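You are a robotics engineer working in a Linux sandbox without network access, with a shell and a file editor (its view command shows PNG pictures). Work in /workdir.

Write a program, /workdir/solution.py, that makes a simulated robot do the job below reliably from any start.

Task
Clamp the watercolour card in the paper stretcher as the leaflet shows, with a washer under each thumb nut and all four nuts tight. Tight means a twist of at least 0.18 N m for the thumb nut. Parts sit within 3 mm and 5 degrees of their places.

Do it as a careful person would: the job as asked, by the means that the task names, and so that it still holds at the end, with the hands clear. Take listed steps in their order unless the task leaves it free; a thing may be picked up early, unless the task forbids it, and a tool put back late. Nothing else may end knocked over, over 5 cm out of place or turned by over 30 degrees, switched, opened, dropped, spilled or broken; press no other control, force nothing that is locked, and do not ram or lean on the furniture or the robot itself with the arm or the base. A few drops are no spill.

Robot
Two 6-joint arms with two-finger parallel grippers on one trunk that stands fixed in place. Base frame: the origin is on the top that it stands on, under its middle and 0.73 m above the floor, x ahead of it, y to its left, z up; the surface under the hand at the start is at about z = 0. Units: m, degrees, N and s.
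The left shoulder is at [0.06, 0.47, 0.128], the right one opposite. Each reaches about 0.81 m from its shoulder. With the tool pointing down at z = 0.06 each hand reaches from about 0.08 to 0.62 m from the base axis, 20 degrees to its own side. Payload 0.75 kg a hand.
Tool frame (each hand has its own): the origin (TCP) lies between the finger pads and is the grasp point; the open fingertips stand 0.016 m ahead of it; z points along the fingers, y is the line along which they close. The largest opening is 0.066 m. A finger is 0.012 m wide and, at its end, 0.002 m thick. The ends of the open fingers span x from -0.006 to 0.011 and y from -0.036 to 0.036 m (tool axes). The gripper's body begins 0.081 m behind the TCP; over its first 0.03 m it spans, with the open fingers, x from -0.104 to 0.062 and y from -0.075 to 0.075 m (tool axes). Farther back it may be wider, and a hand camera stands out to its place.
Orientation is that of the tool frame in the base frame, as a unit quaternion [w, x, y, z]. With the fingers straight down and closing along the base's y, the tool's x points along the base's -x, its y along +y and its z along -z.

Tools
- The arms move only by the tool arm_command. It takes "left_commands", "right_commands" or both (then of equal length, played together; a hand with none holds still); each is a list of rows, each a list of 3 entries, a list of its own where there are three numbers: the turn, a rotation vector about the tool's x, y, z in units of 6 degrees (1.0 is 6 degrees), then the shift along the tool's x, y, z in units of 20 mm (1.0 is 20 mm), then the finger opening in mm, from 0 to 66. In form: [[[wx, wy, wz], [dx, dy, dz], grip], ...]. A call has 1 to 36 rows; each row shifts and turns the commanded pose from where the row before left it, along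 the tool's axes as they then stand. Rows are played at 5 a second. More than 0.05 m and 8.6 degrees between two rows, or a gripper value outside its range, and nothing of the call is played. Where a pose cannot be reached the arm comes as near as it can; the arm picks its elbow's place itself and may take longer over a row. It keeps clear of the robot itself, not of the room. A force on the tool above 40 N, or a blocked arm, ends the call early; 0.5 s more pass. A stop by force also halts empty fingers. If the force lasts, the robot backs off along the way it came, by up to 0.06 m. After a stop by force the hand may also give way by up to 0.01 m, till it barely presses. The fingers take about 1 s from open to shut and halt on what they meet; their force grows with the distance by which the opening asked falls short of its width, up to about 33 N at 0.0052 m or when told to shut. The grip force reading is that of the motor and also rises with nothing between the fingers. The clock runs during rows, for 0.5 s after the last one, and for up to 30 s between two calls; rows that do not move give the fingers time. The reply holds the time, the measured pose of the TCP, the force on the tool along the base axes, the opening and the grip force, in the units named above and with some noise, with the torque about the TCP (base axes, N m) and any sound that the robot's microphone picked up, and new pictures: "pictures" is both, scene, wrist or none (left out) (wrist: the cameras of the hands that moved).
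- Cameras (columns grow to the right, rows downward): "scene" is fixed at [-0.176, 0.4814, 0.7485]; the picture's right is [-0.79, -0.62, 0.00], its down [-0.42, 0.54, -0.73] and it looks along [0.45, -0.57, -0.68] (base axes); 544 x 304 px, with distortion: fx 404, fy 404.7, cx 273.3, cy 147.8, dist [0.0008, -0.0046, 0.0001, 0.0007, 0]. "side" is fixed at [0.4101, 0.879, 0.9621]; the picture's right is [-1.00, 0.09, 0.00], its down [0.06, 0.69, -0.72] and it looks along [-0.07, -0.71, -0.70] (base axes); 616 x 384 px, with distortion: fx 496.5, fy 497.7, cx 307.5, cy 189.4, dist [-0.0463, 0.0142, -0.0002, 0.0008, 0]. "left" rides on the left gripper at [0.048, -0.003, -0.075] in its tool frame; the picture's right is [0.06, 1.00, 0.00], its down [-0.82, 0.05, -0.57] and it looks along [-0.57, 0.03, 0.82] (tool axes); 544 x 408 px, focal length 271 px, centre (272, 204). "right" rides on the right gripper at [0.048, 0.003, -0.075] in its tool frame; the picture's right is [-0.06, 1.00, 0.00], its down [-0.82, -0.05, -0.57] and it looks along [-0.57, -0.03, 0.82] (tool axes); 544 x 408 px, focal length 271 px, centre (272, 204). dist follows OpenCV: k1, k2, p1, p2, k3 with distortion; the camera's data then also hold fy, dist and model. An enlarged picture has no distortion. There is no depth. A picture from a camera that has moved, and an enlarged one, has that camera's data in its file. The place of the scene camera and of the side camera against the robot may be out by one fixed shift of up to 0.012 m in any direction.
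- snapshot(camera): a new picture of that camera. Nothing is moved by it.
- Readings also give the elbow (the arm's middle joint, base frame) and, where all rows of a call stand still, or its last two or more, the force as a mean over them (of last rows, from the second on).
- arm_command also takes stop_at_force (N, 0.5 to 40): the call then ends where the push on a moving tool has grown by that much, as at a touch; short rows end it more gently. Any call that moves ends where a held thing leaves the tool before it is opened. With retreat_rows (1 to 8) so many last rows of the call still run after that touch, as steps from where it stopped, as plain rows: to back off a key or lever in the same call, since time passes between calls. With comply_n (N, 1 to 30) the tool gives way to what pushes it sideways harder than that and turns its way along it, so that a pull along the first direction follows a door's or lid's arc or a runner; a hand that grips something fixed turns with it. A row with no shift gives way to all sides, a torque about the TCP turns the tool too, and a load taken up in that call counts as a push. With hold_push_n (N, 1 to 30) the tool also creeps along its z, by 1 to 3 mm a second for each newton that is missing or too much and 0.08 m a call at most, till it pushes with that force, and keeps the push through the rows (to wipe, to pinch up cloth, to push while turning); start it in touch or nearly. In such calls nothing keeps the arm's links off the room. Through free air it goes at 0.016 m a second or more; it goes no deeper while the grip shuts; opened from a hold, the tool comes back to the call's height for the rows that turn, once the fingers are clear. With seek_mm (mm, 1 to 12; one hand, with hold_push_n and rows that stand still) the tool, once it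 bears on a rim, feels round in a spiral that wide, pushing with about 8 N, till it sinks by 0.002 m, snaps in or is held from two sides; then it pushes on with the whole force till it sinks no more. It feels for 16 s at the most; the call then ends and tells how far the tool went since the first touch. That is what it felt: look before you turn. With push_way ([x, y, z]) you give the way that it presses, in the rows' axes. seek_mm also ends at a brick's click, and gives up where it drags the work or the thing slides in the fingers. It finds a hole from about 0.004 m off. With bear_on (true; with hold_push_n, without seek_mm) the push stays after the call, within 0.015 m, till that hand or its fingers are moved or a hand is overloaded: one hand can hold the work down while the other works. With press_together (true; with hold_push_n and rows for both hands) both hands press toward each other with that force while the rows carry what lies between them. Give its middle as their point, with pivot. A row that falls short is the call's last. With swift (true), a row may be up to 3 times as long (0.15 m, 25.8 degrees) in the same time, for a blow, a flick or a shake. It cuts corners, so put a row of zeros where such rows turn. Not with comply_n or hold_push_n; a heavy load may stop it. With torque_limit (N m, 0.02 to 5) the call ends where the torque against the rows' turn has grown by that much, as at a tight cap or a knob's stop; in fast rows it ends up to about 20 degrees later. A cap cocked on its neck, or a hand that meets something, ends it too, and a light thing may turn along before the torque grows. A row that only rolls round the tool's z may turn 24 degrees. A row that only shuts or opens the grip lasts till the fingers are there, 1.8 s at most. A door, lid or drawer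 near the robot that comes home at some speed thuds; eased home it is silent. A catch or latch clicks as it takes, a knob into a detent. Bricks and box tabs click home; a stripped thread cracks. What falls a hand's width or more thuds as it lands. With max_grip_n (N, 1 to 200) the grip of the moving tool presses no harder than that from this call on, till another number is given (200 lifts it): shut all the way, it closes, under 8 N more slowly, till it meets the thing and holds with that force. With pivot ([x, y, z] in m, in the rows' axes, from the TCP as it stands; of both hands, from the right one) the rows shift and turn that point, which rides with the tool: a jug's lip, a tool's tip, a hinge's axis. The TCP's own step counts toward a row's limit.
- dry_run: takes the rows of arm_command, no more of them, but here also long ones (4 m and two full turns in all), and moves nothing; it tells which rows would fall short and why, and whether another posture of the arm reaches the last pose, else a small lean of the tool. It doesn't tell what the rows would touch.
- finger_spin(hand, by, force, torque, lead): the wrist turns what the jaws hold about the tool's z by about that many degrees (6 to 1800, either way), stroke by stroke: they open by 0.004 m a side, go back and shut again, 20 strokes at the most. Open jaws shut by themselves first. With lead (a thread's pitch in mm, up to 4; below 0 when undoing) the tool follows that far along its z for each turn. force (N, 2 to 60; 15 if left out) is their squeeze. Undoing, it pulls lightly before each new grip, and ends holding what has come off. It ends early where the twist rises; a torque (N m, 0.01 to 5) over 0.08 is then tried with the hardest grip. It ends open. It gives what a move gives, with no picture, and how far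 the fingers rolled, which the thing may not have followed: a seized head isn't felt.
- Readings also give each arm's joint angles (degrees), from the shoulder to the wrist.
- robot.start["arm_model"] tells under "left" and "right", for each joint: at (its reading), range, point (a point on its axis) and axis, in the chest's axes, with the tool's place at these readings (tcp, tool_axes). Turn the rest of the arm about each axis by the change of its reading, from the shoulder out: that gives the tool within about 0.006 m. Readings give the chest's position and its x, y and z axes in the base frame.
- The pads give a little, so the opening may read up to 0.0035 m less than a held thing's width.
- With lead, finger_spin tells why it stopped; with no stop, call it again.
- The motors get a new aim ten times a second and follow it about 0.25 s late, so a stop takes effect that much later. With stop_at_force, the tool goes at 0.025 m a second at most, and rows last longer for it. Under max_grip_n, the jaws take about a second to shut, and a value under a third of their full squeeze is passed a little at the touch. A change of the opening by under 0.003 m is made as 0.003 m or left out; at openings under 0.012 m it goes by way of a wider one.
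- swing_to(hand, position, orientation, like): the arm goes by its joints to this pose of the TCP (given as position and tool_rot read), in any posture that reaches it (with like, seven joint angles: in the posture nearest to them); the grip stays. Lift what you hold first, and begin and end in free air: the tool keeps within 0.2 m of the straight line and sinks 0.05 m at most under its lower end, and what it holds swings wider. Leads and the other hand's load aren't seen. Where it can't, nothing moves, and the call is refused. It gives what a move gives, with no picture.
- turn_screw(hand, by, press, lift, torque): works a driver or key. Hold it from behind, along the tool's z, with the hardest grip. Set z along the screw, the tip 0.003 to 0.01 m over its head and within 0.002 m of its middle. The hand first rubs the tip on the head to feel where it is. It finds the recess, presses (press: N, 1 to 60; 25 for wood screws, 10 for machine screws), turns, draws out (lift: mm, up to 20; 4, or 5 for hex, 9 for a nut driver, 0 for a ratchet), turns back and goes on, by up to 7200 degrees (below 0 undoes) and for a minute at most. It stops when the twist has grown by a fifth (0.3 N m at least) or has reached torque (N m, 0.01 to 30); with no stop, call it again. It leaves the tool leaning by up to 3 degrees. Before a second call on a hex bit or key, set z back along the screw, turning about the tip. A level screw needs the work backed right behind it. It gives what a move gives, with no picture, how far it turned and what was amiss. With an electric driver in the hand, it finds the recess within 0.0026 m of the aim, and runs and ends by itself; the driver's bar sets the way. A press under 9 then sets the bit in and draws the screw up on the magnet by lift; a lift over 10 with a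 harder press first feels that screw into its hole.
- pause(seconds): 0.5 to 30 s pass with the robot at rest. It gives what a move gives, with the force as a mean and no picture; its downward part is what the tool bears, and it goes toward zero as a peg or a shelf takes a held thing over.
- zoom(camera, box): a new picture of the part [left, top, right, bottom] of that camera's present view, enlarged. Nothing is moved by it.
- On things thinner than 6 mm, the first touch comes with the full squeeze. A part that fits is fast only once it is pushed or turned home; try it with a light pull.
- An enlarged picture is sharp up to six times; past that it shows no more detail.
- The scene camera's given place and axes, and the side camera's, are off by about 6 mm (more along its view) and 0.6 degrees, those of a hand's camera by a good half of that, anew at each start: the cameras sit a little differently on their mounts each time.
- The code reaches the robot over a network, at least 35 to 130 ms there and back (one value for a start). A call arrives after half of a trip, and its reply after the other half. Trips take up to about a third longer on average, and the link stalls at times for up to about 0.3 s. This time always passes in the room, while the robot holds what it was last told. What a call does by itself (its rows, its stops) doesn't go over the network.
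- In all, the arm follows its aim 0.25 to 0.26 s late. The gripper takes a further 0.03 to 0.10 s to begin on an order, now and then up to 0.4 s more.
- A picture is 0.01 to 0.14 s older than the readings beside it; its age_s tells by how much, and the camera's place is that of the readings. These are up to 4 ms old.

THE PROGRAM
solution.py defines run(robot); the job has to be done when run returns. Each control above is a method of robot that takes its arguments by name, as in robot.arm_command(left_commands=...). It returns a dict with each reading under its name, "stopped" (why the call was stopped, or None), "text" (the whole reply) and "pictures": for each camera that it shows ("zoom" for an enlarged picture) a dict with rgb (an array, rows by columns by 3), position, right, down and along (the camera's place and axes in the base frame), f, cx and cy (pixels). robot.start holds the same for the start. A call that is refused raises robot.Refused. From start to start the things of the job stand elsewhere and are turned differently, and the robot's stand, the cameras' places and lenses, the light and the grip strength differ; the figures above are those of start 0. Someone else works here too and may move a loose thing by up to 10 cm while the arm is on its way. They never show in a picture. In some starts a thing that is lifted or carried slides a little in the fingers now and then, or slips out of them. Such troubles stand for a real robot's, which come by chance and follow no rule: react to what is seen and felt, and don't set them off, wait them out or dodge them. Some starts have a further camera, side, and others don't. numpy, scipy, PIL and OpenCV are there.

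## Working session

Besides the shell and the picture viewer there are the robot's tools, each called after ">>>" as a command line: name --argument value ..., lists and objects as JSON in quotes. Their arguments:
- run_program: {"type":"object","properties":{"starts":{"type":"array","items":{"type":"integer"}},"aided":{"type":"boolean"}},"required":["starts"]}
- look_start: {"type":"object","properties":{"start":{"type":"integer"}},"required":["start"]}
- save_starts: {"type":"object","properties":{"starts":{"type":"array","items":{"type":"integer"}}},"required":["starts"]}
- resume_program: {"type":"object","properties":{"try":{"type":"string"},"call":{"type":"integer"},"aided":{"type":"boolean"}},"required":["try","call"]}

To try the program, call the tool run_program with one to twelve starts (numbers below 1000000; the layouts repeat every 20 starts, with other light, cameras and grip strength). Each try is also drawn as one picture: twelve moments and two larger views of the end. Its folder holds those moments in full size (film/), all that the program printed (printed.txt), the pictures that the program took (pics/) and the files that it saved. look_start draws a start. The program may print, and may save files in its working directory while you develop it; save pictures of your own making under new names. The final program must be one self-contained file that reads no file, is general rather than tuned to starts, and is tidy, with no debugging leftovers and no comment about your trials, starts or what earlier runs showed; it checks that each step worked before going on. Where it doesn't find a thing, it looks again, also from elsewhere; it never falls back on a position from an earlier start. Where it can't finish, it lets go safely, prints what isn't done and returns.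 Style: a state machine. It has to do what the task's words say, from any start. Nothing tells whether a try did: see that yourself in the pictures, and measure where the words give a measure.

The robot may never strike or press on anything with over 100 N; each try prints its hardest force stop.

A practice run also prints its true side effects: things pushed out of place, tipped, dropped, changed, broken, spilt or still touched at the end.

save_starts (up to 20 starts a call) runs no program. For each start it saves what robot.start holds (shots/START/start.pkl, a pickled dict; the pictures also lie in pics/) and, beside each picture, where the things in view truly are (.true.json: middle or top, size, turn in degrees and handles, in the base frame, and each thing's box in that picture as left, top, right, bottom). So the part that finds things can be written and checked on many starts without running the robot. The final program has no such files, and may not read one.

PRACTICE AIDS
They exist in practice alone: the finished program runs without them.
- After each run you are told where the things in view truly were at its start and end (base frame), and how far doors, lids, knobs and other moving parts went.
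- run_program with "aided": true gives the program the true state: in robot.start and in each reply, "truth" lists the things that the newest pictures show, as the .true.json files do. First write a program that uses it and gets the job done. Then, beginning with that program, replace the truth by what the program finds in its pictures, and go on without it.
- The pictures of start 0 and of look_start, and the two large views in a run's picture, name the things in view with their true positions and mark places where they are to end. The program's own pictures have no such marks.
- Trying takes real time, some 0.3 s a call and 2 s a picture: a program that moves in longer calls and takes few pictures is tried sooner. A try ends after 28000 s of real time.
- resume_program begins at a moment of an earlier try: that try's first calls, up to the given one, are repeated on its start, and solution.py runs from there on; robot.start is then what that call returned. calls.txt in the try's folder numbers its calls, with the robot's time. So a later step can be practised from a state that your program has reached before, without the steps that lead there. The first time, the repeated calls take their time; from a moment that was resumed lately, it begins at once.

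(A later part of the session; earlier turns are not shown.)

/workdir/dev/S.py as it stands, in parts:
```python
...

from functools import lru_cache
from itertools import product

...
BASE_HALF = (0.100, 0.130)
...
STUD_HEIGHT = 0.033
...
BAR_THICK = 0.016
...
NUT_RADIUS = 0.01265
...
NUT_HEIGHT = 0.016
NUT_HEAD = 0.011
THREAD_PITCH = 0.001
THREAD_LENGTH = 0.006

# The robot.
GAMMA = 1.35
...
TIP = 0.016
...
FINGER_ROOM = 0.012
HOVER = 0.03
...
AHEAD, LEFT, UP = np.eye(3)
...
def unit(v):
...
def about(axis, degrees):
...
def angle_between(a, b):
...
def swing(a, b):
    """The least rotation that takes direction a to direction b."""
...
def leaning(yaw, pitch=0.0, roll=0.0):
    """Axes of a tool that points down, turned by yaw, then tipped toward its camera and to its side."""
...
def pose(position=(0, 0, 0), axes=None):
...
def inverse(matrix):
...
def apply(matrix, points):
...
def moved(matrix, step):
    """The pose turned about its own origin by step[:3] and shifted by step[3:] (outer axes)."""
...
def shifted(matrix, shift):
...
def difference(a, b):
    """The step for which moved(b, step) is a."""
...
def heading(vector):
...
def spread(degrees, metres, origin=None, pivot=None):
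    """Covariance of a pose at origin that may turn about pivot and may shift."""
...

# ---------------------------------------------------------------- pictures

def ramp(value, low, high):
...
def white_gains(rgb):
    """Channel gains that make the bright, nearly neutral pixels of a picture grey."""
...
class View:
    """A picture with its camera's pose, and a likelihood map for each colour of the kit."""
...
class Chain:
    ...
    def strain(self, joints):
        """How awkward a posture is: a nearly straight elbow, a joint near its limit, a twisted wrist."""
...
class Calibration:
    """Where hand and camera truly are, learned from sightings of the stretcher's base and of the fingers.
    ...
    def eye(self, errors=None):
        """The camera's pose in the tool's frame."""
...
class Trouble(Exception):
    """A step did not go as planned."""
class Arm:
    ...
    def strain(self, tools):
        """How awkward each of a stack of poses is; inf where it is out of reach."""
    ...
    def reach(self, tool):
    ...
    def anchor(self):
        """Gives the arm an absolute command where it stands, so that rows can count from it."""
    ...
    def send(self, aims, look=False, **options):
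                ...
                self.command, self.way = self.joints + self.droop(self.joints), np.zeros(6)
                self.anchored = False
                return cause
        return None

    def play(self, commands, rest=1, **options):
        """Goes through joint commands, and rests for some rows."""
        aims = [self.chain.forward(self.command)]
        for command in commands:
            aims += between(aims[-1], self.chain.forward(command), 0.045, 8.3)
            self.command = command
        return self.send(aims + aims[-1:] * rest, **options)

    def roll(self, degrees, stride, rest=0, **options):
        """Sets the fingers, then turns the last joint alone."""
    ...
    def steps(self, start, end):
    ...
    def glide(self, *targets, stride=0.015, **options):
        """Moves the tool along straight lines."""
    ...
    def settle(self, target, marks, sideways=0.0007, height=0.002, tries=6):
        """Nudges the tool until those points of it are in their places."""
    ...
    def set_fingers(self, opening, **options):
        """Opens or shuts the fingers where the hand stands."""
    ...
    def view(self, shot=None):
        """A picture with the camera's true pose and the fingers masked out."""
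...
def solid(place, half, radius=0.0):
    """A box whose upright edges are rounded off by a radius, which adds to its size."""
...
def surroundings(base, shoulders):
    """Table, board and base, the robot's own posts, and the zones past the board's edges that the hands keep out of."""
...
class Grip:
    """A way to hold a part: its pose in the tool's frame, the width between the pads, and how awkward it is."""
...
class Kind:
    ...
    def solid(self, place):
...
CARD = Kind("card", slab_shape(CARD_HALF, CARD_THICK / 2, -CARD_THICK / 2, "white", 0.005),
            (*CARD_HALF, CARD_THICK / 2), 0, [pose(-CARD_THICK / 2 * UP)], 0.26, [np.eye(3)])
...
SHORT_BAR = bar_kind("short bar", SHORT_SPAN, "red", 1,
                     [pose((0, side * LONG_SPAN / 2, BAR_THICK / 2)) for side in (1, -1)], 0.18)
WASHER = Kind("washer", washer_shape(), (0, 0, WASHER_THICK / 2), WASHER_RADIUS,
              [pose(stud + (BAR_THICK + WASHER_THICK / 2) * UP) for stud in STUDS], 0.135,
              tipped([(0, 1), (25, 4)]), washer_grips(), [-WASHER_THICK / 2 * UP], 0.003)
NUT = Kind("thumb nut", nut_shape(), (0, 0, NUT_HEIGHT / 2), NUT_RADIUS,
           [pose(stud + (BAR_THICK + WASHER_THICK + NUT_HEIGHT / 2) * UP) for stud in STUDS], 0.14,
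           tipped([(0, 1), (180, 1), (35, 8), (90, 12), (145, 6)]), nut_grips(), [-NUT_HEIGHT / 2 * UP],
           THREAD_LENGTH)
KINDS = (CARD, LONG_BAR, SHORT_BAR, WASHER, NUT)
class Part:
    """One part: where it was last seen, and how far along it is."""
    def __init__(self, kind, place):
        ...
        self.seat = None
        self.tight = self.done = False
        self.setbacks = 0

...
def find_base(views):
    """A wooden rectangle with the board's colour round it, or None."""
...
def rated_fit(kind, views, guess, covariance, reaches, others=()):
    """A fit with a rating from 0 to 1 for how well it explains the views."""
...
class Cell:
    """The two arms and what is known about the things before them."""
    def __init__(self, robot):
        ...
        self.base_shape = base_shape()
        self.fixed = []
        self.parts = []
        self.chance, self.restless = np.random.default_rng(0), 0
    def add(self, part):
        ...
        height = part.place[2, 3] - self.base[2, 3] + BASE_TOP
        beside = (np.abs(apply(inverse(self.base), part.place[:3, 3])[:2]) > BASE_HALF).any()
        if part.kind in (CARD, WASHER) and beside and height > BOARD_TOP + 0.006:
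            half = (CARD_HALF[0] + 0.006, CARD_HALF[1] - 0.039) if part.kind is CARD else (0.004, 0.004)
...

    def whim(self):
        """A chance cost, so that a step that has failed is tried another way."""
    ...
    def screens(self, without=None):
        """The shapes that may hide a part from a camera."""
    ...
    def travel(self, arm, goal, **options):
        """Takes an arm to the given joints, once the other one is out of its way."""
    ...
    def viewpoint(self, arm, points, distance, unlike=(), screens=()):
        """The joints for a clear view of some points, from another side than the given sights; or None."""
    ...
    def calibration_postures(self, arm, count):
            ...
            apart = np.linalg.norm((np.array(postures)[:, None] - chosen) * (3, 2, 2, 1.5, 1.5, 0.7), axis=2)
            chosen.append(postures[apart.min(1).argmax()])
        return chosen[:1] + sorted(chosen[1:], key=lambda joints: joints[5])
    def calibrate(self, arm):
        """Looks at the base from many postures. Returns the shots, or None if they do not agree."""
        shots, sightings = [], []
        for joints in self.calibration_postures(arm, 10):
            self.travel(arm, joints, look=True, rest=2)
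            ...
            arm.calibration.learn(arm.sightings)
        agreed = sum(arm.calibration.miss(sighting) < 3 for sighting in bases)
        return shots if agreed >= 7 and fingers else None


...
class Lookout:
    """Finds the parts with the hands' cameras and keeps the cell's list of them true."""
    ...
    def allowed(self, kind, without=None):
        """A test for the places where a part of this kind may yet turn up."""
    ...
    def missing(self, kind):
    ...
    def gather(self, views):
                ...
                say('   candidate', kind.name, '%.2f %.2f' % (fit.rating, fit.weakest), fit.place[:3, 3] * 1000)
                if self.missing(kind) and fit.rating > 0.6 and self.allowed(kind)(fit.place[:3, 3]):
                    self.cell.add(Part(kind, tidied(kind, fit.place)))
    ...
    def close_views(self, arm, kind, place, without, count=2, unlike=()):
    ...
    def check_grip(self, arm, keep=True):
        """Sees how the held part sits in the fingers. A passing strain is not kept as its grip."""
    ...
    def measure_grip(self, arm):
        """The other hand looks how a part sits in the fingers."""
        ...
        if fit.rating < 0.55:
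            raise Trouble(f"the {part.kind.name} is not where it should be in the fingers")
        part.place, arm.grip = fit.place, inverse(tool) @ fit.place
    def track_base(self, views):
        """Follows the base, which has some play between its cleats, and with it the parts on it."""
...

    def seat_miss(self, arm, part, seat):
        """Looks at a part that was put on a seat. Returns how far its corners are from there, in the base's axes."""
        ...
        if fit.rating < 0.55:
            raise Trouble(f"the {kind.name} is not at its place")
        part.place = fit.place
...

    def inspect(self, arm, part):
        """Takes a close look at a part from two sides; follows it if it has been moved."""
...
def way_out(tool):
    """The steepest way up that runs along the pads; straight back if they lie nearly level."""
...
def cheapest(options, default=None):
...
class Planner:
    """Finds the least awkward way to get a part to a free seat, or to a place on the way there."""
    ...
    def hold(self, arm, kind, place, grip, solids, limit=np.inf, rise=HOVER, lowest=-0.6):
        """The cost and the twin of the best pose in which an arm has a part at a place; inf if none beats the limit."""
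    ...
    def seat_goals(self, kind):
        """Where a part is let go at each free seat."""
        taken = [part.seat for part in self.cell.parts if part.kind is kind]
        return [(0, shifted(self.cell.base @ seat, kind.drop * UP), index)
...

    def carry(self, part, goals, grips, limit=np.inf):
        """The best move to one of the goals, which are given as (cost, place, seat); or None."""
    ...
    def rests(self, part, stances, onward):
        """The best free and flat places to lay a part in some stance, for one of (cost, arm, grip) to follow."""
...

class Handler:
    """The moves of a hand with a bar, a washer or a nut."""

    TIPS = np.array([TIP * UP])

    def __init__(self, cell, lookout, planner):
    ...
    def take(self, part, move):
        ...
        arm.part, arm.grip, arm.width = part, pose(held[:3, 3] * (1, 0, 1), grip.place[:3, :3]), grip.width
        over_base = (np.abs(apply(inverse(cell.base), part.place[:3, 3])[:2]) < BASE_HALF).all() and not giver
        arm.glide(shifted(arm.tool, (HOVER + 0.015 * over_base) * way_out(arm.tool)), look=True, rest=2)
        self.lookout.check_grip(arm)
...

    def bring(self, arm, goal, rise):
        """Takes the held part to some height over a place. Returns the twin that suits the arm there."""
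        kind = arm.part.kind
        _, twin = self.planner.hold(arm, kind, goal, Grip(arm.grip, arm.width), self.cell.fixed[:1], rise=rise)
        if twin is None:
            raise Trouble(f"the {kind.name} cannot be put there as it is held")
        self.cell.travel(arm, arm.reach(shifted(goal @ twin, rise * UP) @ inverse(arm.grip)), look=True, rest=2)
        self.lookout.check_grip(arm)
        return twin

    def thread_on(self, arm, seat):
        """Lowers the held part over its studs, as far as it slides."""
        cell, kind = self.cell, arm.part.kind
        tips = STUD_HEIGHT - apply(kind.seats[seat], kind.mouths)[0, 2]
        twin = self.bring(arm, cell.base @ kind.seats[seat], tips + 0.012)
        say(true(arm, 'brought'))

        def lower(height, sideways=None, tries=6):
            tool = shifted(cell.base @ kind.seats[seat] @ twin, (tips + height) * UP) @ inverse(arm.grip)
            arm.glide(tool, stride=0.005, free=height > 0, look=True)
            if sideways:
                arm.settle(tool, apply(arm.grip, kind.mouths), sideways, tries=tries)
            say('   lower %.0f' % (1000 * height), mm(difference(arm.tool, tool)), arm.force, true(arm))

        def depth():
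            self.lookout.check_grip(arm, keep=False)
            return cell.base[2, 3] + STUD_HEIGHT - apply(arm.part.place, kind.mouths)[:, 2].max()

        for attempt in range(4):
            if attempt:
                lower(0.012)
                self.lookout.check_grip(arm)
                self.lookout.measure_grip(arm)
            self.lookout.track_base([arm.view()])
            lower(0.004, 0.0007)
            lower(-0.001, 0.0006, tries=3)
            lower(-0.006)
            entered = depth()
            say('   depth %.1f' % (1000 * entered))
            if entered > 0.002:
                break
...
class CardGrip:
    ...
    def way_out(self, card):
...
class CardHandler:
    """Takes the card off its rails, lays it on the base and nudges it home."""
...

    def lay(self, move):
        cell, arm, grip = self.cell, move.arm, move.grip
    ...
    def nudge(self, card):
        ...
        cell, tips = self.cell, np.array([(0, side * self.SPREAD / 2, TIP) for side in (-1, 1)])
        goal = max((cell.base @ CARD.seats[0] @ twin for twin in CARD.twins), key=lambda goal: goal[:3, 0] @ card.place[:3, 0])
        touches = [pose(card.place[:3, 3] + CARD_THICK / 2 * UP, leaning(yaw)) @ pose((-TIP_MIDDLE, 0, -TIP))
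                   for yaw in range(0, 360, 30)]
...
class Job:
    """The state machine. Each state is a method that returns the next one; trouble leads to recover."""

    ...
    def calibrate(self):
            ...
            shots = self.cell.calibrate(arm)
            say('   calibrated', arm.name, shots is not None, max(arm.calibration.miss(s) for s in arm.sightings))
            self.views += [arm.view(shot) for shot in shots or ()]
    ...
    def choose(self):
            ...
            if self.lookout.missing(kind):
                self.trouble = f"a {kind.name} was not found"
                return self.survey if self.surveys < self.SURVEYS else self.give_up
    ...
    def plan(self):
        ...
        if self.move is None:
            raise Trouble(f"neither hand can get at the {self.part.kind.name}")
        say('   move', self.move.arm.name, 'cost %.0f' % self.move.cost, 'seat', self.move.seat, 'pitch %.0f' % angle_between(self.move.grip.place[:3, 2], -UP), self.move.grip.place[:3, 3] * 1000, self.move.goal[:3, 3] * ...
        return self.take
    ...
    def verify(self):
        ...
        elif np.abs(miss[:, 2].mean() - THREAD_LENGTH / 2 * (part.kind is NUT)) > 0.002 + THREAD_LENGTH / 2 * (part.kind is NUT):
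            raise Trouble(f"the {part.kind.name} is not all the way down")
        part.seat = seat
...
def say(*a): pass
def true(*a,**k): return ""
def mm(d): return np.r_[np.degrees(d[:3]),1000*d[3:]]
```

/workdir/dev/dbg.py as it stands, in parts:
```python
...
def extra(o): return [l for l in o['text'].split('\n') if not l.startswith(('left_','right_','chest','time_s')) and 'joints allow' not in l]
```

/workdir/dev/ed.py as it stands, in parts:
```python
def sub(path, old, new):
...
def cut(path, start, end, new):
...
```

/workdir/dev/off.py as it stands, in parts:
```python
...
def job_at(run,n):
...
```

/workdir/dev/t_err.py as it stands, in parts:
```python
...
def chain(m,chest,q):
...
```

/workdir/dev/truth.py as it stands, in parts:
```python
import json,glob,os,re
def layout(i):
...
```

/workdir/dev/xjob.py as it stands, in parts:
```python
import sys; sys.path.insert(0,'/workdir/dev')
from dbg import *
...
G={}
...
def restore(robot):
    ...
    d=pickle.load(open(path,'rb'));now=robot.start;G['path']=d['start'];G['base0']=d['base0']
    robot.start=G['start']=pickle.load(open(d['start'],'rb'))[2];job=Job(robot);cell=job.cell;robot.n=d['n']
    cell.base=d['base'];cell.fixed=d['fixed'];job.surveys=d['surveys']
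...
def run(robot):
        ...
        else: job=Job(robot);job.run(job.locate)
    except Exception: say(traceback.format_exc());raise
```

```bash
cd /workdir; cat > dev/src/85_nuts.py <<'E'
# ---------------------------------------------------------------- turning the nuts

class Tightener:
    """Turns a nut down its stud with the last joint, stroke by stroke, and measures the twist at the end."""

    OPENING = 0.037
    STROKE = 290
    STROKES = 16
    SNUG = 0.14
    AIM = 0.30
    ENOUGH = 0.23

    def __init__(self, cell):
        self.cell = cell

    def stance(self, nut):
        """The arm that stands best over a nut, and its tool's pose at the head; far out it has to lean."""
        head, options = apply(self.cell.base @ NUT.seats[nut.seat], (NUT_HEIGHT - NUT_HEAD) / 2 * UP), []
        for arm, lean in product(self.cell.arms, range(16)):
            tool = pose(head, leaning(heading(head - arm.chain.shoulder), -lean)) @ pose((0.0075 - TIP) * UP)
            options.append((arm.strain(np.array([tool, tool @ pose(-HOVER * UP)])).max() + lean, arm, tool))
        cost, arm, tool = cheapest(options)
        say('   stance', arm.name, 'cost %.0f lean %.0f' % (cost, angle_between(tool[:3, 2], -UP)))
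        if cost == np.inf:
            raise Trouble("neither hand can turn a thumb nut")
        return arm, tool

    def regrip(self, arm, tool, start):
        """Turns the open hand back and shuts it on the nut. Returns the joint's own friction."""
        if not arm.anchored:
            arm.anchor()
        if arm.roll(start - np.degrees(arm.joints[5]), 23.9, rest=2, look=True):
            raise Trouble("the fingers caught on a thumb nut")
        friction = abs(arm.torque[2])
        rolled = tool @ pose(axes=about(UP, np.degrees(arm.joints[5] - arm.reach(tool)[5])))
        arm.settle(rolled, np.array([TIP * UP]), 0.002, 0.002, tries=4)
        arm.set_fingers(0.0)
        if abs(arm.gap - 2 * NUT_RADIUS) > 0.004:
            raise Trouble("the fingers missed a thumb nut")
        return friction

    def pull(self, arm, friction):
        """Turns on in short steps till the twist is reached, or the pads slip. Returns the twist."""
        start, twists = arm.tool[:3, 3], [0.0]
        for _ in range(18):
            stopped = arm.roll(4, 4, rest=3)
            twists.append(arm.torque[2] - friction)
            if stopped or sorted(twists)[-2] > self.AIM or np.linalg.norm(arm.tool[:3, 3] - start) > 0.004:
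                break
        say('   pull', np.array(twists), 'friction %.2f' % friction, 1000 * (arm.tool[:3, 3] - start), 'gap %.1f' % (1000 * arm.gap), true(arm, part=Part(NUT, None), place=arm.tool))
        return sorted(twists)[-2]

    def tighten(self, nut):
        arm, tool = self.stance(nut)
        arm.opening = self.OPENING
        self.cell.travel(arm, arm.reach(tool @ pose(-HOVER * UP)), look=True, rest=2)
        arm.glide(tool, look=True)
        frictions, snug = [], False
        for _ in range(self.STROKES):
            frictions.append(self.regrip(arm, tool, np.degrees(arm.joints[5]) - 45 if snug and arm.joints[5] < 0
                                         else -45 if snug else -self.STROKE / 2))
            if snug:
                twist = self.pull(arm, np.median(frictions))
                nut.tight, snug = twist > self.ENOUGH, twist > self.SNUG / 2
            else:
                snug = bool(arm.roll(self.STROKE, 12, torque_limit=self.SNUG))
                say('   stroke', arm.reply['stopped'], 1000 * (arm.tool[:3, 3] - tool[:3, 3]), 'gap %.1f' % (1000 * arm.gap), arm.force, '%.2f %.2f' % (arm.torque[2], frictions[-1]), true(arm, part=nut, place=arm.tool))
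                if arm.gap < NUT_RADIUS:
                    raise Trouble("the fingers slid off a thumb nut")
            nut.turned = True
            arm.set_fingers(self.OPENING)
            if nut.tight:
                arm.glide(arm.tool @ pose(-HOVER * UP), rest=0)
                return
        raise Trouble("a thumb nut does not get tight")


E
python3 - <<'E'
import sys; sys.path.insert(0,'dev')
from ed import *
sub('85_nuts.py','''self.regrip(arm, tool, np.degrees(arm.joints[5]) - 45 if snug and arm.joints[5] < 0
                                         else -45 if snug else -self.STROKE / 2))''','self.regrip(arm, tool))')
sub('85_nuts.py','def regrip(self, arm, tool, start):','def regrip(self, arm, tool):')
sub('85_nuts.py','arm.roll(start - np.degrees','arm.roll(-self.STROKE / 2 - np.degrees')
sub('00_head.py','from functools import lru_cache\n','from contextlib import suppress\nfrom functools import lru_cache\n')
sub('58_parts.py','self.tight = self.done = False','self.turned = self.tight = self.done = False')
sub('50_arm.py','''                self.anchored = False
                return cause
        return None
''','''                self.anchored = False
                if self.part and "left the tool" in cause:
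                    self.lose()
                return cause
        return None

    def lose(self):
        """Takes note that the held part has slipped out, and lies somewhere below."""
        place = self.tool @ self.grip
        self.part.place = pose(np.r_[place[:2, 3], 0.025], about(UP, heading(place[:3, 0])))
        self.part = None
''')
cut('80_hands.py','    def bring(self',None,'''    def bring(self, arm, goal, rise):
        """Takes the held part to some height over a place. Returns the twin that suits the arm there."""
        kind = arm.part.kind
        _, twin = self.planner.hold(arm, kind, goal, Grip(arm.grip, arm.width), self.cell.fixed[:1], rise=rise)
        if twin is None:
            raise Trouble(f"the {kind.name} cannot be put there as it is held")
        self.cell.travel(arm, arm.reach(shifted(goal @ twin, rise * UP) @ inverse(arm.grip)), look=True, rest=2)
        return twin

    def lower(self, arm, place, free=False):
        """Moves the held part to a place. Returns where its mouths are then."""
        arm.glide(place @ inverse(arm.grip), stride=0.005, free=free, look=True)
        self.lookout.check_grip(arm, keep=free)
        say('   lower', mm(difference(arm.part.place, place)), arm.force, true(arm, place=arm.part.place))
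        return apply(arm.part.place, arm.part.kind.mouths)

    def find_studs(self, arm, goal):
        """Dabs the held part down from a goal, where its mouths are level with the studs' tips, till it goes on."""
        kind = arm.part.kind
        tips = apply(goal, kind.mouths)
        search = StudSearch(tips - goal[:3, 3])
        for attempt in range(self.DABS):
            aim = moved(goal, search.aim())
            say('   dab', attempt, mm(search.aim()))
            if attempt:
                self.lower(arm, shifted(aim, 0.006 * UP), free=True)
            over = shifted(aim, 0.003 * UP) @ inverse(arm.grip)
            arm.glide(over, stride=0.005, look=True)
            arm.settle(over, apply(arm.grip, kind.mouths), 0.0005, 0.0012)
            say('   over', mm(difference(arm.tool, over)), arm.force)
            for depth, least in ((0.0035, 0.001), (0.0065, 0.0035)):
                offsets = self.lower(arm, shifted(aim, -depth * UP)) - tips
                if offsets[:, 2].max() > -least:
                    search.learn(offsets[:, :2], offsets[:, 2] < -least - 0.001)
                    break
            else:
                return aim
        raise Trouble(f"the {kind.name} does not go onto its stud")

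    def thread_on(self, arm, seat):
        """Lowers the held part over its studs, as far as it slides. A short bar is eased into its laps."""
        cell, kind = self.cell, arm.part.kind
        home = kind.seats[seat]
        rise = STUD_HEIGHT - apply(home, kind.mouths)[0, 2]
        twin = self.bring(arm, cell.base @ home, rise + 0.012)
        self.lookout.check_grip(arm)
        self.lookout.track_base([arm.view()])
        goal = shifted(self.find_studs(arm, shifted(cell.base @ home @ twin, rise * UP)), (kind.drop - rise) * UP)
        with suppress(Trouble):
            if kind is SHORT_BAR:
                self.ease_in(arm, goal)
            else:
                self.lower(arm, goal)
        if arm.part:
            self.release(arm)

    def ease_in(self, arm, goal):
        """Lowers a short bar past the long bars' steps, leaning outward and then to either end."""
        outward = unit((goal[:3, 3] - self.cell.base[:3, 3]) * (1, 1, 0))
        floor = apply(goal, SHORT_BAR.mouths)[0, 2]
        for along, out in ((0, 0.0015), (0.002, 0.002), (-0.002, 0.002), (0, 0.0035), (0.0035, 0.003), (-0.0035, 0.003)):
            aim = shifted(goal, along * goal[:3, 0] + out * outward)
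            self.lower(arm, shifted(aim, (BAR_THICK / 2 + 0.003) * UP))
            if self.lower(arm, aim)[:, 2].max() < floor + 0.004:
                return

    def put_down(self, arm, goal):
        twin = self.bring(arm, goal, HOVER)
        with suppress(Trouble):
            self.lookout.check_grip(arm)
        for rise in (0.008, 0.0):
            tool = shifted(goal @ twin, rise * UP) @ inverse(arm.grip)
            arm.glide(tool, free=rise > 0, look=True)
            arm.settle(tool, self.TIPS, 0.003, 0.002, tries=2)
        say(true(arm, 'put down'))
        self.release(arm)

    def lay_aside(self, arm):
        """Lays the held part on a free spot, on the face that is turned away from the hand."""
        if arm.tool[2, 3] < 0.1:
            arm.glide(shifted(arm.tool, HOVER * UP), rest=0)
        back = -arm.grip[2, :3]
        face = np.sign(back) * (np.abs(back) == np.abs(back).max())
        stances = [about(UP, yaw) @ swing(face, UP) for yaw in range(0, 360, 90)]
        goals = self.planner.rests(arm.part, stances, [(0, arm, Grip(arm.grip, arm.width))])
        if not goals:
            raise Trouble(f"there is no room to lay the {arm.part.kind.name} down")
        self.put_down(arm, goals[0][1])

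    def let_down(self, arm):
        """Lowers the held part where it is till it touches, and lets go of it."""
        height = apply(arm.tool @ arm.grip, arm.part.kind.cloud)[:, 2].min()
        with suppress(Trouble):
            arm.glide(shifted(arm.tool, -height * UP), free=False, stop_at_force=8)
        if arm.part:
            self.release(arm)

    def release(self, arm):
        arm.part.place, arm.part = arm.tool @ arm.grip, None
        arm.set_fingers(arm.width + FINGER_ROOM)
        arm.glide(shifted(arm.tool, HOVER * way_out(arm.tool)), rest=0)

    def withdraw(self, arm):
        """Lifts an empty hand out of the things, once its fingers are free of them."""
        if arm.tool[2, 3] < 0.11:
            if arm.opening == 0 and arm.gap > 0.002:
                arm.set_fingers(arm.gap + FINGER_ROOM)
            arm.glide(shifted(arm.tool, HOVER * way_out(arm.tool)), rest=0)


''')
sub('80_hands.py','''class Handler:
    """The moves of a hand with a bar, a washer or a nut."""

    TIPS = np.array([TIP * UP])
''','''class StudSearch:
    """A cloud of the ways in which the aim at the studs may be off; each dab that fails thins it out."""

    def __init__(self, mouths):
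        self.steps = np.random.default_rng(0).normal(size=(400, 6)) * (0, 0, np.radians(0.3), 0.0009, 0.0009, 0)
        self.steps[0] = 0
        self.spots = (self.steps[:, None, 3:] + np.cross(self.steps[:, None, :3], mouths))[..., :2]
        self.weights = np.ones(len(self.steps))
        self.tried = False

    def chances(self, offsets):
        return 0.05 + 0.85 * ramp(np.linalg.norm(self.spots - offsets, axis=2), 0.0016, 0.0005)

    def learn(self, offsets, entered):
        chances = self.chances(offsets)
        self.weights *= np.where(entered, chances, 1 - chances).prod(1)
        self.tried = True

    def aim(self):
        return self.steps[np.argmax([self.weights @ self.chances(spot).prod(1) for spot in self.spots]) * self.tried]


class Handler:
    """The moves of a hand with a bar, a washer or a nut."""

    TIPS = np.array([TIP * UP])
    DABS = 9
''')
cut('72_eyes.py','    def seat_miss(self','    def inspect(self','''    def seat_miss(self, arm, part):
        """How far the corners of a part on a seat are from their places, in the base's axes; None if it is not there."""
        cell, kind, views = self.cell, part.kind, []
        for _ in range(2):
            sights = [part.place[:3, 3] - view.camera[:3, 3] for view in views]
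            views = self.close_views(arm, kind, cell.base @ kind.seats[part.seat], part, unlike=sights)
            self.track_base(views)
            goal = cell.seat_place(part, part.seat)
            guess = part.place if kind is CARD else shifted(goal, (kind is NUT and not part.tight) * THREAD_LENGTH * UP)
            doubt = spread((1, 1, 3), (0.005, 0.005, 0.001)) if kind is CARD else spread((3, 3, 0.5), (0.001, 0.001, 0.004))
            fit = rated_fit(kind, views, guess, doubt, (12, 7, 4, 3), cell.screens(part))
            say('   seated? %.2f %.2f' % (fit.rating, fit.weakest), len(views), mm(difference(fit.place, goal)), true(arm, part=part, place=fit.place))
            if fit.rating > 0.55:
                part.place = fit.place
                return (apply(fit.place, kind.cloud) - apply(goal, kind.cloud)) @ cell.base[:3, :3]
        return None

''')
sub('72_eyes.py',"if self.missing(kind) and fit.rating > 0.6 and self.allowed(kind)(fit.place[:3, 3]):","if (self.missing(kind) and fit.rating > 0.6 and (fit.weakest > 0.25 or fit.rating > 0.7)\n                        and self.allowed(kind)(fit.place[:3, 3])):")
sub('70_cell.py','''    def whim(self):''','''    def on_base(self, part):
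        return (np.abs(apply(inverse(self.base), part.place[:3, 3])[:2]) < BASE_HALF).all()

    def free_seats(self, kind):
        taken = [part.seat for part in self.parts if part.kind is kind]
        return [seat for seat in range(len(kind.seats)) if seat not in taken]

    def seat_place(self, part, seat):
        """A seat's pose, turned as the part nearly is."""
        return max(self.base @ part.kind.seats[seat] @ part.kind.twins, key=lambda place: place[:3, 0] @ part.place[:3, 0])

    def seat_under(self, part):
        """The free seat on which a part lies, or None. The card need only lie flat between the studs."""
        kind = part.kind
        sideways, height = {CARD: (0.03, 0.005), NUT: (0.004, THREAD_LENGTH + SEATED)}.get(kind, (0.004, SEATED))
        for seat in self.free_seats(kind):
            off = np.abs(apply(part.place, kind.cloud) - apply(self.seat_place(part, seat), kind.cloud))
            if off[:, :2].max() < sideways and off[:, 2].max() < height:
                return seat
        return None

    def whim(self):''')
sub('70_cell.py','''        beside = (np.abs(apply(inverse(self.base), part.place[:3, 3])[:2]) > BASE_HALF).any()
        if part.kind in (CARD, WASHER) and beside and height''','''        if part.kind in (CARD, WASHER) and not self.on_base(part) and height''')
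sub('70_cell.py','        self.fixed = []\n','        self.fixed = [solid(np.eye(4), (2, 2, 0.1))]\n')
sub('70_cell.py','''        """Looks at the base from many postures. Returns the shots, or None if they do not agree."""
        shots, sightings = [], []
''','''        """Looks at the base from many postures, which have to agree. Returns the shots."""
        shots, sightings = [], []
        arm.calibration = Calibration(arm.chain, arm.calibration.lens)
''')
sub('70_cell.py','''        agreed = sum(arm.calibration.miss(sighting) < 3 for sighting in bases)
        return shots if agreed >= 7 and fingers else None
''','''        if sum(arm.calibration.miss(sighting) < 3 for sighting in bases) < 7 or not fingers:
            raise Trouble(f"the {arm.name} hand's camera cannot make out the stretcher's base")
        return shots
''')
sub('70_cell.py','''            chosen.append(postures[apart.min(1).argmax()])''','''            chosen.append(postures[np.argmax(apart.min(1) + [0.02 * self.whim() for _ in postures])])''')
sub('80_hands.py','''        over_base = (np.abs(apply(inverse(cell.base), part.place[:3, 3])[:2]) < BASE_HALF).all() and not giver
''','''        over_base = cell.on_base(part) and not giver
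''')
cut('75_plan.py','        taken = [part.seat for part in self.cell.parts','    def carry(self','''        return [(0, shifted(self.cell.base @ kind.seats[seat], kind.drop * UP), seat) for seat in self.cell.free_seats(kind)]

''')
sub('82_card.py','''        goal = max((cell.base @ CARD.seats[0] @ twin for twin in CARD.twins), key=lambda goal: goal[:3, 0] @ card.place[:3, 0])
''','''        goal = cell.seat_place(card, 0)
''')
sub('00_head.py','THREAD_PITCH = 0.001\nTHREAD_LENGTH = 0.006\n','THREAD_LENGTH = 0.006\nSEATED = 0.003\n')
E
cat > dev/src/90_job.py <<'E'
# ---------------------------------------------------------------- the job

class Job:
    """The state machine. Each state is a method that returns the next one; trouble leads to recover."""

    STEPS = 400
    SETBACKS = 30
    SETBACKS_PER_PART = 8
    SURVEYS = 6

    def __init__(self, robot):
        self.robot = robot
        self.cell = Cell(robot)
        self.lookout = Lookout(self.cell)
        self.planner = Planner(self.cell)
        self.hands = Handler(self.cell, self.lookout, self.planner)
        self.cards = CardHandler(self.cell, self.lookout)
        self.tightener = Tightener(self.cell)
        self.views, self.calibrated = [], []
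        self.part = self.move = self.trouble = None
        self.setbacks = self.surveys = 0

    def run(self, state):
        for _ in range(self.STEPS):
            say(enter(self, state))
            try:
                state = state()
            except (Trouble, self.robot.Refused) as trouble:
                say('TROUBLE', trouble)
                self.trouble, self.setbacks = trouble, self.setbacks + 1
                state = self.recover if self.setbacks < self.SETBACKS else None
            if state is None:
                break
        self.finish()

    def locate(self):
        """Finds the stretcher's base; after a failure, the hands look from elsewhere as well."""
        cell, pictures = self.cell, self.robot.start["pictures"]
        views = [View(pictures[name], white_gains(pictures[name]["rgb"])) for name in ("scene", "side") if name in pictures]
        for arm in cell.arms:
            if self.setbacks:
                spot = np.r_[cell.chance.uniform((0.25, -0.15), (0.45, 0.1)), 0]
                joints = cell.viewpoint(arm, spot[None], 0.4)
                cell.travel(arm, arm.joints if joints is None else joints, look=True)
            views.append(arm.view())
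        base = find_base(views)
        if base is None:
            raise Trouble("the stretcher's base was not found")
        cell.base, cell.fixed = base, surroundings(base, [arm.chain.shoulder for arm in cell.arms])
        return self.calibrate

    def calibrate(self):
        for arm in self.cell.arms:
            if arm not in self.calibrated:
                self.views += [arm.view(shot) for shot in self.cell.calibrate(arm)]
                say('   calibrated', arm.name, np.array([arm.calibration.miss(s) for s in arm.sightings]))
                self.calibrated.append(arm)
        return self.survey

    def survey(self):
        self.surveys += 1
        self.lookout.survey(self.views)
        self.views = []
        return self.choose

    def choose(self):
        """Picks the next part in the leaflet's order; one that is already on the base comes first."""
        cell = self.cell
        for kind in KINDS:
            if self.lookout.missing(kind):
                self.trouble = f"a {kind.name} was not found"
                return self.survey if self.surveys < self.SURVEYS else None
            waiting = [part for part in cell.parts if part.kind is kind and not part.done]
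            if waiting:
                self.part = min(waiting, key=lambda part: (not cell.on_base(part), part.setbacks, abs(part.place[1, 3])))
                cell.restless = 8 * max(0, self.part.setbacks - 1)
                if self.part.setbacks > self.SETBACKS_PER_PART:
                    return None
                return self.inspect if self.part.seat is None else self.verify
        return None

    def nearer_arm(self):
        return self.cell.left if self.part.place[1, 3] > 0 else self.cell.right

    def inspect(self):
        self.lookout.inspect(self.nearer_arm(), self.part)
        self.part.seat = self.cell.seat_under(self.part)
        return self.plan if self.part.seat is None else self.verify

    def plan(self):
        self.move = (self.cards if self.part.kind is CARD else self.planner).plan(self.part)
        if self.move is None:
            raise Trouble(f"neither hand can get at the {self.part.kind.name}")
        say('   move', self.move.arm.name, 'cost %.0f' % self.move.cost, 'seat', self.move.seat, 'pitch %.0f' % angle_between(self.move.grip.place[:3, 2], -UP), self.move.grip.place[:3, 3] * 1000, self.move.goal[:3, 3] * 1000)
        return self.take

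    def take(self):
        (self.cards if self.part.kind is CARD else self.hands).take(self.part, self.move)
        return self.seat if self.move.seat is not None else self.hold_out if self.move.aloft else self.put_down

    def hold_out(self):
        self.hands.bring(self.move.arm, self.move.goal, 0.0)
        self.lookout.check_grip(self.move.arm)
        return self.plan

    def put_down(self):
        self.hands.put_down(self.move.arm, self.move.goal)
        self.part.setbacks += 0.5
        return self.inspect

    def seat(self):
        if self.part.kind is CARD:
            self.cards.lay(self.move)
        else:
            self.hands.thread_on(self.move.arm, self.move.seat)
        self.part.seat = self.move.seat
        return self.verify

    def verify(self):
        """Looks whether the part is home. A nut that is on its thread keeps its seat in any case."""
        part, loose = self.part, self.part.kind is NUT and not self.part.tight
        miss = self.lookout.seat_miss(self.nearer_arm(), part)
        if miss is not None and part.kind is CARD:
            if np.abs(miss[:, :2]).max() > 0.0024 or np.linalg.norm(miss.mean(0)) > 0.002:
                return self.nudge
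        elif miss is None or miss[:, 2].max() > SEATED + loose * THREAD_LENGTH:
            part.seat, part.tight = part.seat if part.turned else None, False
            raise Trouble(f"the {part.kind.name} is not " + ("at its place" if miss is None else "all the way down"))
        part.done = not loose
        return self.tighten if loose else self.choose

    def nudge(self):
        self.part.setbacks += 1
        self.cards.nudge(self.part)
        return self.choose

    def tighten(self):
        self.tightener.tighten(self.part)
        return self.verify

    def recover(self):
        """Frees the hands, then goes on from the last sound state."""
        if self.part:
            self.part.setbacks += 1
        for arm in self.cell.arms:
            self.free(arm)
        if len(self.calibrated) == len(self.cell.arms):
            return self.choose
        self.cell.restless = 8 * self.setbacks
        return None if self.setbacks > self.SURVEYS else self.calibrate if self.calibrated else self.locate

    def free(self, arm):
        """Lays down what a hand still holds, and lifts the hand."""
        if not arm.anchored:
            arm.anchor()
        if arm.part and arm.gap < arm.width - 0.004:
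            arm.lose()
        if not arm.part:
            return self.hands.withdraw(arm)
        try:
            self.cards.lay(self.move, measure=False) if arm.part.kind is CARD else self.hands.lay_aside(arm)
        except Trouble:
            self.hands.let_down(arm) if arm.part else self.hands.withdraw(arm)

    def finish(self):
        """Takes the hands clear, and tells what is left undone."""
        for step, arm in product((self.free, self.cell.park), self.cell.arms):
            with suppress(Trouble, self.robot.Refused):
                step(arm)
        undone = {kind.name: len(kind.seats) - sum(part.done for part in self.cell.parts if part.kind is kind) for kind in KINDS}
        if any(undone.values()):
            print("Not done:", ", ".join(f"{count} x {name}" for name, count in undone.items() if count), f"({self.trouble})")
        else:
            print("The card is clamped, and all four thumb nuts are tight.")


def run(robot):
    job = Job(robot)
    job.run(job.locate)
E
python3 - <<'E'
import sys; sys.path.insert(0,'/workdir/dev')
from ed import *
sub('82_card.py','    def lay(self, move):','    def lay(self, move, measure=True):')
sub('82_card.py','        self.lookout.measure_grip(arm)\n','        if measure:\n            self.lookout.measure_grip(arm)\n')
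sub('/workdir/dev/xjob.py',"job=Job(robot);cell=job.cell;robot.n=d['n']","job=Job(robot);cell=job.cell;robot.n=d['n'];job.calibrated=list(cell.arms)")
sub('/workdir/dev/xjob.py',"""    except Exception: say(traceback.format_exc());raise""","""        say('END',[(p.kind.name,p.done) for p in job.cell.parts if not p.done],job.setbacks)
    except Exception: say(traceback.format_exc());raise""")
E
cat > dev/x9.py <<'E'
# stress test: first nut is pulled until the pads slip
_pull=Tightener.pull
def pull(self,arm,friction):
    t=_pull(self,arm,friction)
    if t>self.ENOUGH and not G.get('stressed'):
        G['stressed']=1;start=arm.tool[:3,3]
        for k in range(22):
            c=arm.roll(4,4,rest=3,look=True);say('   more',c,'%.2f'%(arm.torque[2]-friction),1000*(arm.tool[:3,3]-start),'gap %.1f'%(1000*arm.gap),[(t['centre'],t['yaw']) for t in arm.reply.get('truth') or [] if t['name']=='thumb nut' and t['centre'][2]>.05],[l for l in extra(arm.reply) if 'truth' not in l and 'picture' not in l])
            if c or np.linalg.norm(arm.tool[:3,3]-start)>.004: break
    return t
Tightener.pull=pull
E
python3 dev/build.py dev/xjob.py dev/x9.py; python3 -m pyflakes dev/S.py 2>&1 | head; python3 - <<'E'
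import sys; sys.path.insert(0,'/workdir/dev')
from off import *
cell=job_at('020_start6',345);t=Tightener(cell);S.say=print
for dy in (0.05,0,-0.05,-0.065,-0.1):
    b=cell.base.copy();cell.base=shifted(b,(0,dy,0));print(cell.base[:3,3])
    for s in range(4):
        p=Part(NUT,None);p.seat=s;a,tool=t.stance(p);print(np.degrees(a.reach(tool)))
    cell.base=b
E
```

```text
python3.13: No module named pyflakes
[ 0.36 -0.    0.04]
   stance right cost 0 lean 0
[56.86 26.28 88.51  3.37 64.49  2.14]
   stance left cost 0 lean 0
[-60.06  29.34  84.67   0.86  65.01  -0.59]
   stance right cost 0 lean 0
[41.27 46.34 55.8   3.32 77.29  2.38]
   stance left cost 0 lean 0
[-44.4   48.98  51.64   0.84  78.28  -0.4 ]
[ 0.36 -0.05  0.04]
   stance right cost 0 lean 0
[52.69 19.37 98.58  3.39 61.35  1.95]
   stance left cost 0 lean 0
[-63.12  37.17  72.17   0.85  69.69  -0.44]
   stance right cost 0 lean 0
[36.87 39.73 67.25  3.32 72.48  2.26]
   stance left cost 7 lean 3
[-48.06  55.53  39.87   0.88  80.52  -0.32]
[ 0.36 -0.1   0.04]
   stance right cost 0 lean 0
[ 47.5   12.89 107.28   3.39  59.17   1.73]
   stance left cost 0 lean 0
[-65.66  46.18  56.86   0.83  76.01  -0.31]
   stance right cost 0 lean 0
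[31.88 34.36 76.18  3.31 68.95  2.16]
   stance left cost 16 lean 12
[-51.29  57.35  37.36   0.99  72.22  -0.32]
[ 0.36 -0.12  0.04]
   stance right cost 0 lean 0
[ 45.7   11.03 109.64   3.39  58.69   1.66]
   stance right cost 0 lean 0
[63.56 44.25 59.12  3.33 75.87  2.51]
   stance right cost 0 lean 0
[30.27 32.95 78.47  3.31 68.08  2.13]
   stance right cost 15 lean 11
[49.15 56.84 37.41  3.49 74.1   2.52]
[ 0.36 -0.15  0.04]
   stance right cost 0 lean 0
[ 41.     6.84 114.68   3.39  57.86   1.5 ]
   stance right cost 0 lean 0
[61.74 38.   69.8   3.34 71.45  2.4 ]
   stance right cost 0 lean 0
[26.27 29.98 83.21  3.3  66.34  2.08]
   stance right cost 9 lean 5
[46.91 55.33 39.66  3.4  79.39  2.51]
```

```bash
cd /workdir; sed -i 's/\.max() + lean, arm, tool))/.max() + 2 * lean, arm, tool))/' dev/src/85_nuts.py; python3 dev/build.py dev/xjob.py dev/x9.py
```

```text
(no output)
```

>>> resume_program --try "020_start6" --call 345 --aided true

```text
start 6: the program ran to its end; ended at 1853 s after 405 calls; force stops 0; side effects: none; picture: runs/023_start6/film.png
truly, at the start (base frame, m): watercolour card middle [0.42, 0.222, 0.041], turned -90.0 degrees; long clamp bar middle [0.36, -0.243, 0.02], turned 0.0 degrees; short clamp bar middle [0.303, -0.356, 0.02], turned 6.0 degrees; long clamp bar middle [0.31, -0.295, 0.02], turned -177.0 degrees; short clamp bar middle [0.382, -0.466, 0.02], turned -161.0 degrees; washer middle [0.3, 0.307, 0.022], turned -90.0 degrees; washer middle [0.3, 0.25, 0.022], turned -90.0 degrees; washer middle [0.3, 0.193, 0.022], turned -90.0 degrees; washer middle [0.3, 0.136, 0.022], turned -90.0 degrees; thumb nut middle [0.141, 0.158, 0.008], turned 87.0 degrees; thumb nut middle [0.513, 0.103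, 0.02], turned -143.0 degrees; thumb nut middle [0.176, 0.241, 0.008], turned 35.0 degrees; thumb nut middle [0.208, -0.076, 0.02], turned 141.0 degrees; stretcher base middle [0.36, -0.058, 0.041], turned -90.0 degrees; stretcher parts board middle [0.36, -0.058, 0.02], turned -90.0 degrees; brush handle middle [0.33, 0.417, 0.053], turned -90.0 degrees
truly, at the end (base frame, m): watercolour card middle [0.36, -0.064, 0.036], turned -94.0 degrees; long clamp bar middle [0.279, -0.057, 0.044], turned 86.0 degrees; short clamp bar middle [0.354, -0.176, 0.045], turned -4.0 degrees; long clamp bar middle [0.443, -0.068, 0.045], turned -94.0 degrees; short clamp bar middle [0.368, 0.05, 0.044], turned -4.0 degrees; washer middle [0.434, -0.182, 0.055], turned 162.0 degrees; washer middle [0.271, -0.17, 0.055], turned -147.0 degrees; washer middle [0.45, 0.044, 0.055], turned -94.0 degrees; washer middle [0.287, 0.055, 0.054], turned -71.0 degrees; thumb nut middle [0.286, 0.055, 0.064], turned 2.0 degrees; thumb nut middle [0.45, 0.044, 0.065], turned 160.0 degrees; thumb nut middle [0.435, -0.181, 0.065], turned 116.0 degrees; thumb nut middle [0.271, -0.17, 0.065], turned 83.0 degrees; brush handle middle [0.33, 0.417, 0.053], turned -90.0 degrees; brush head middle [0.25, 0.417, 0.041], turned -90.0 degrees; water pot middle [0.33, 0.497, 0.036], turned -90.0 degrees
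The card is clamped, and all four thumb nuts are tight.
```

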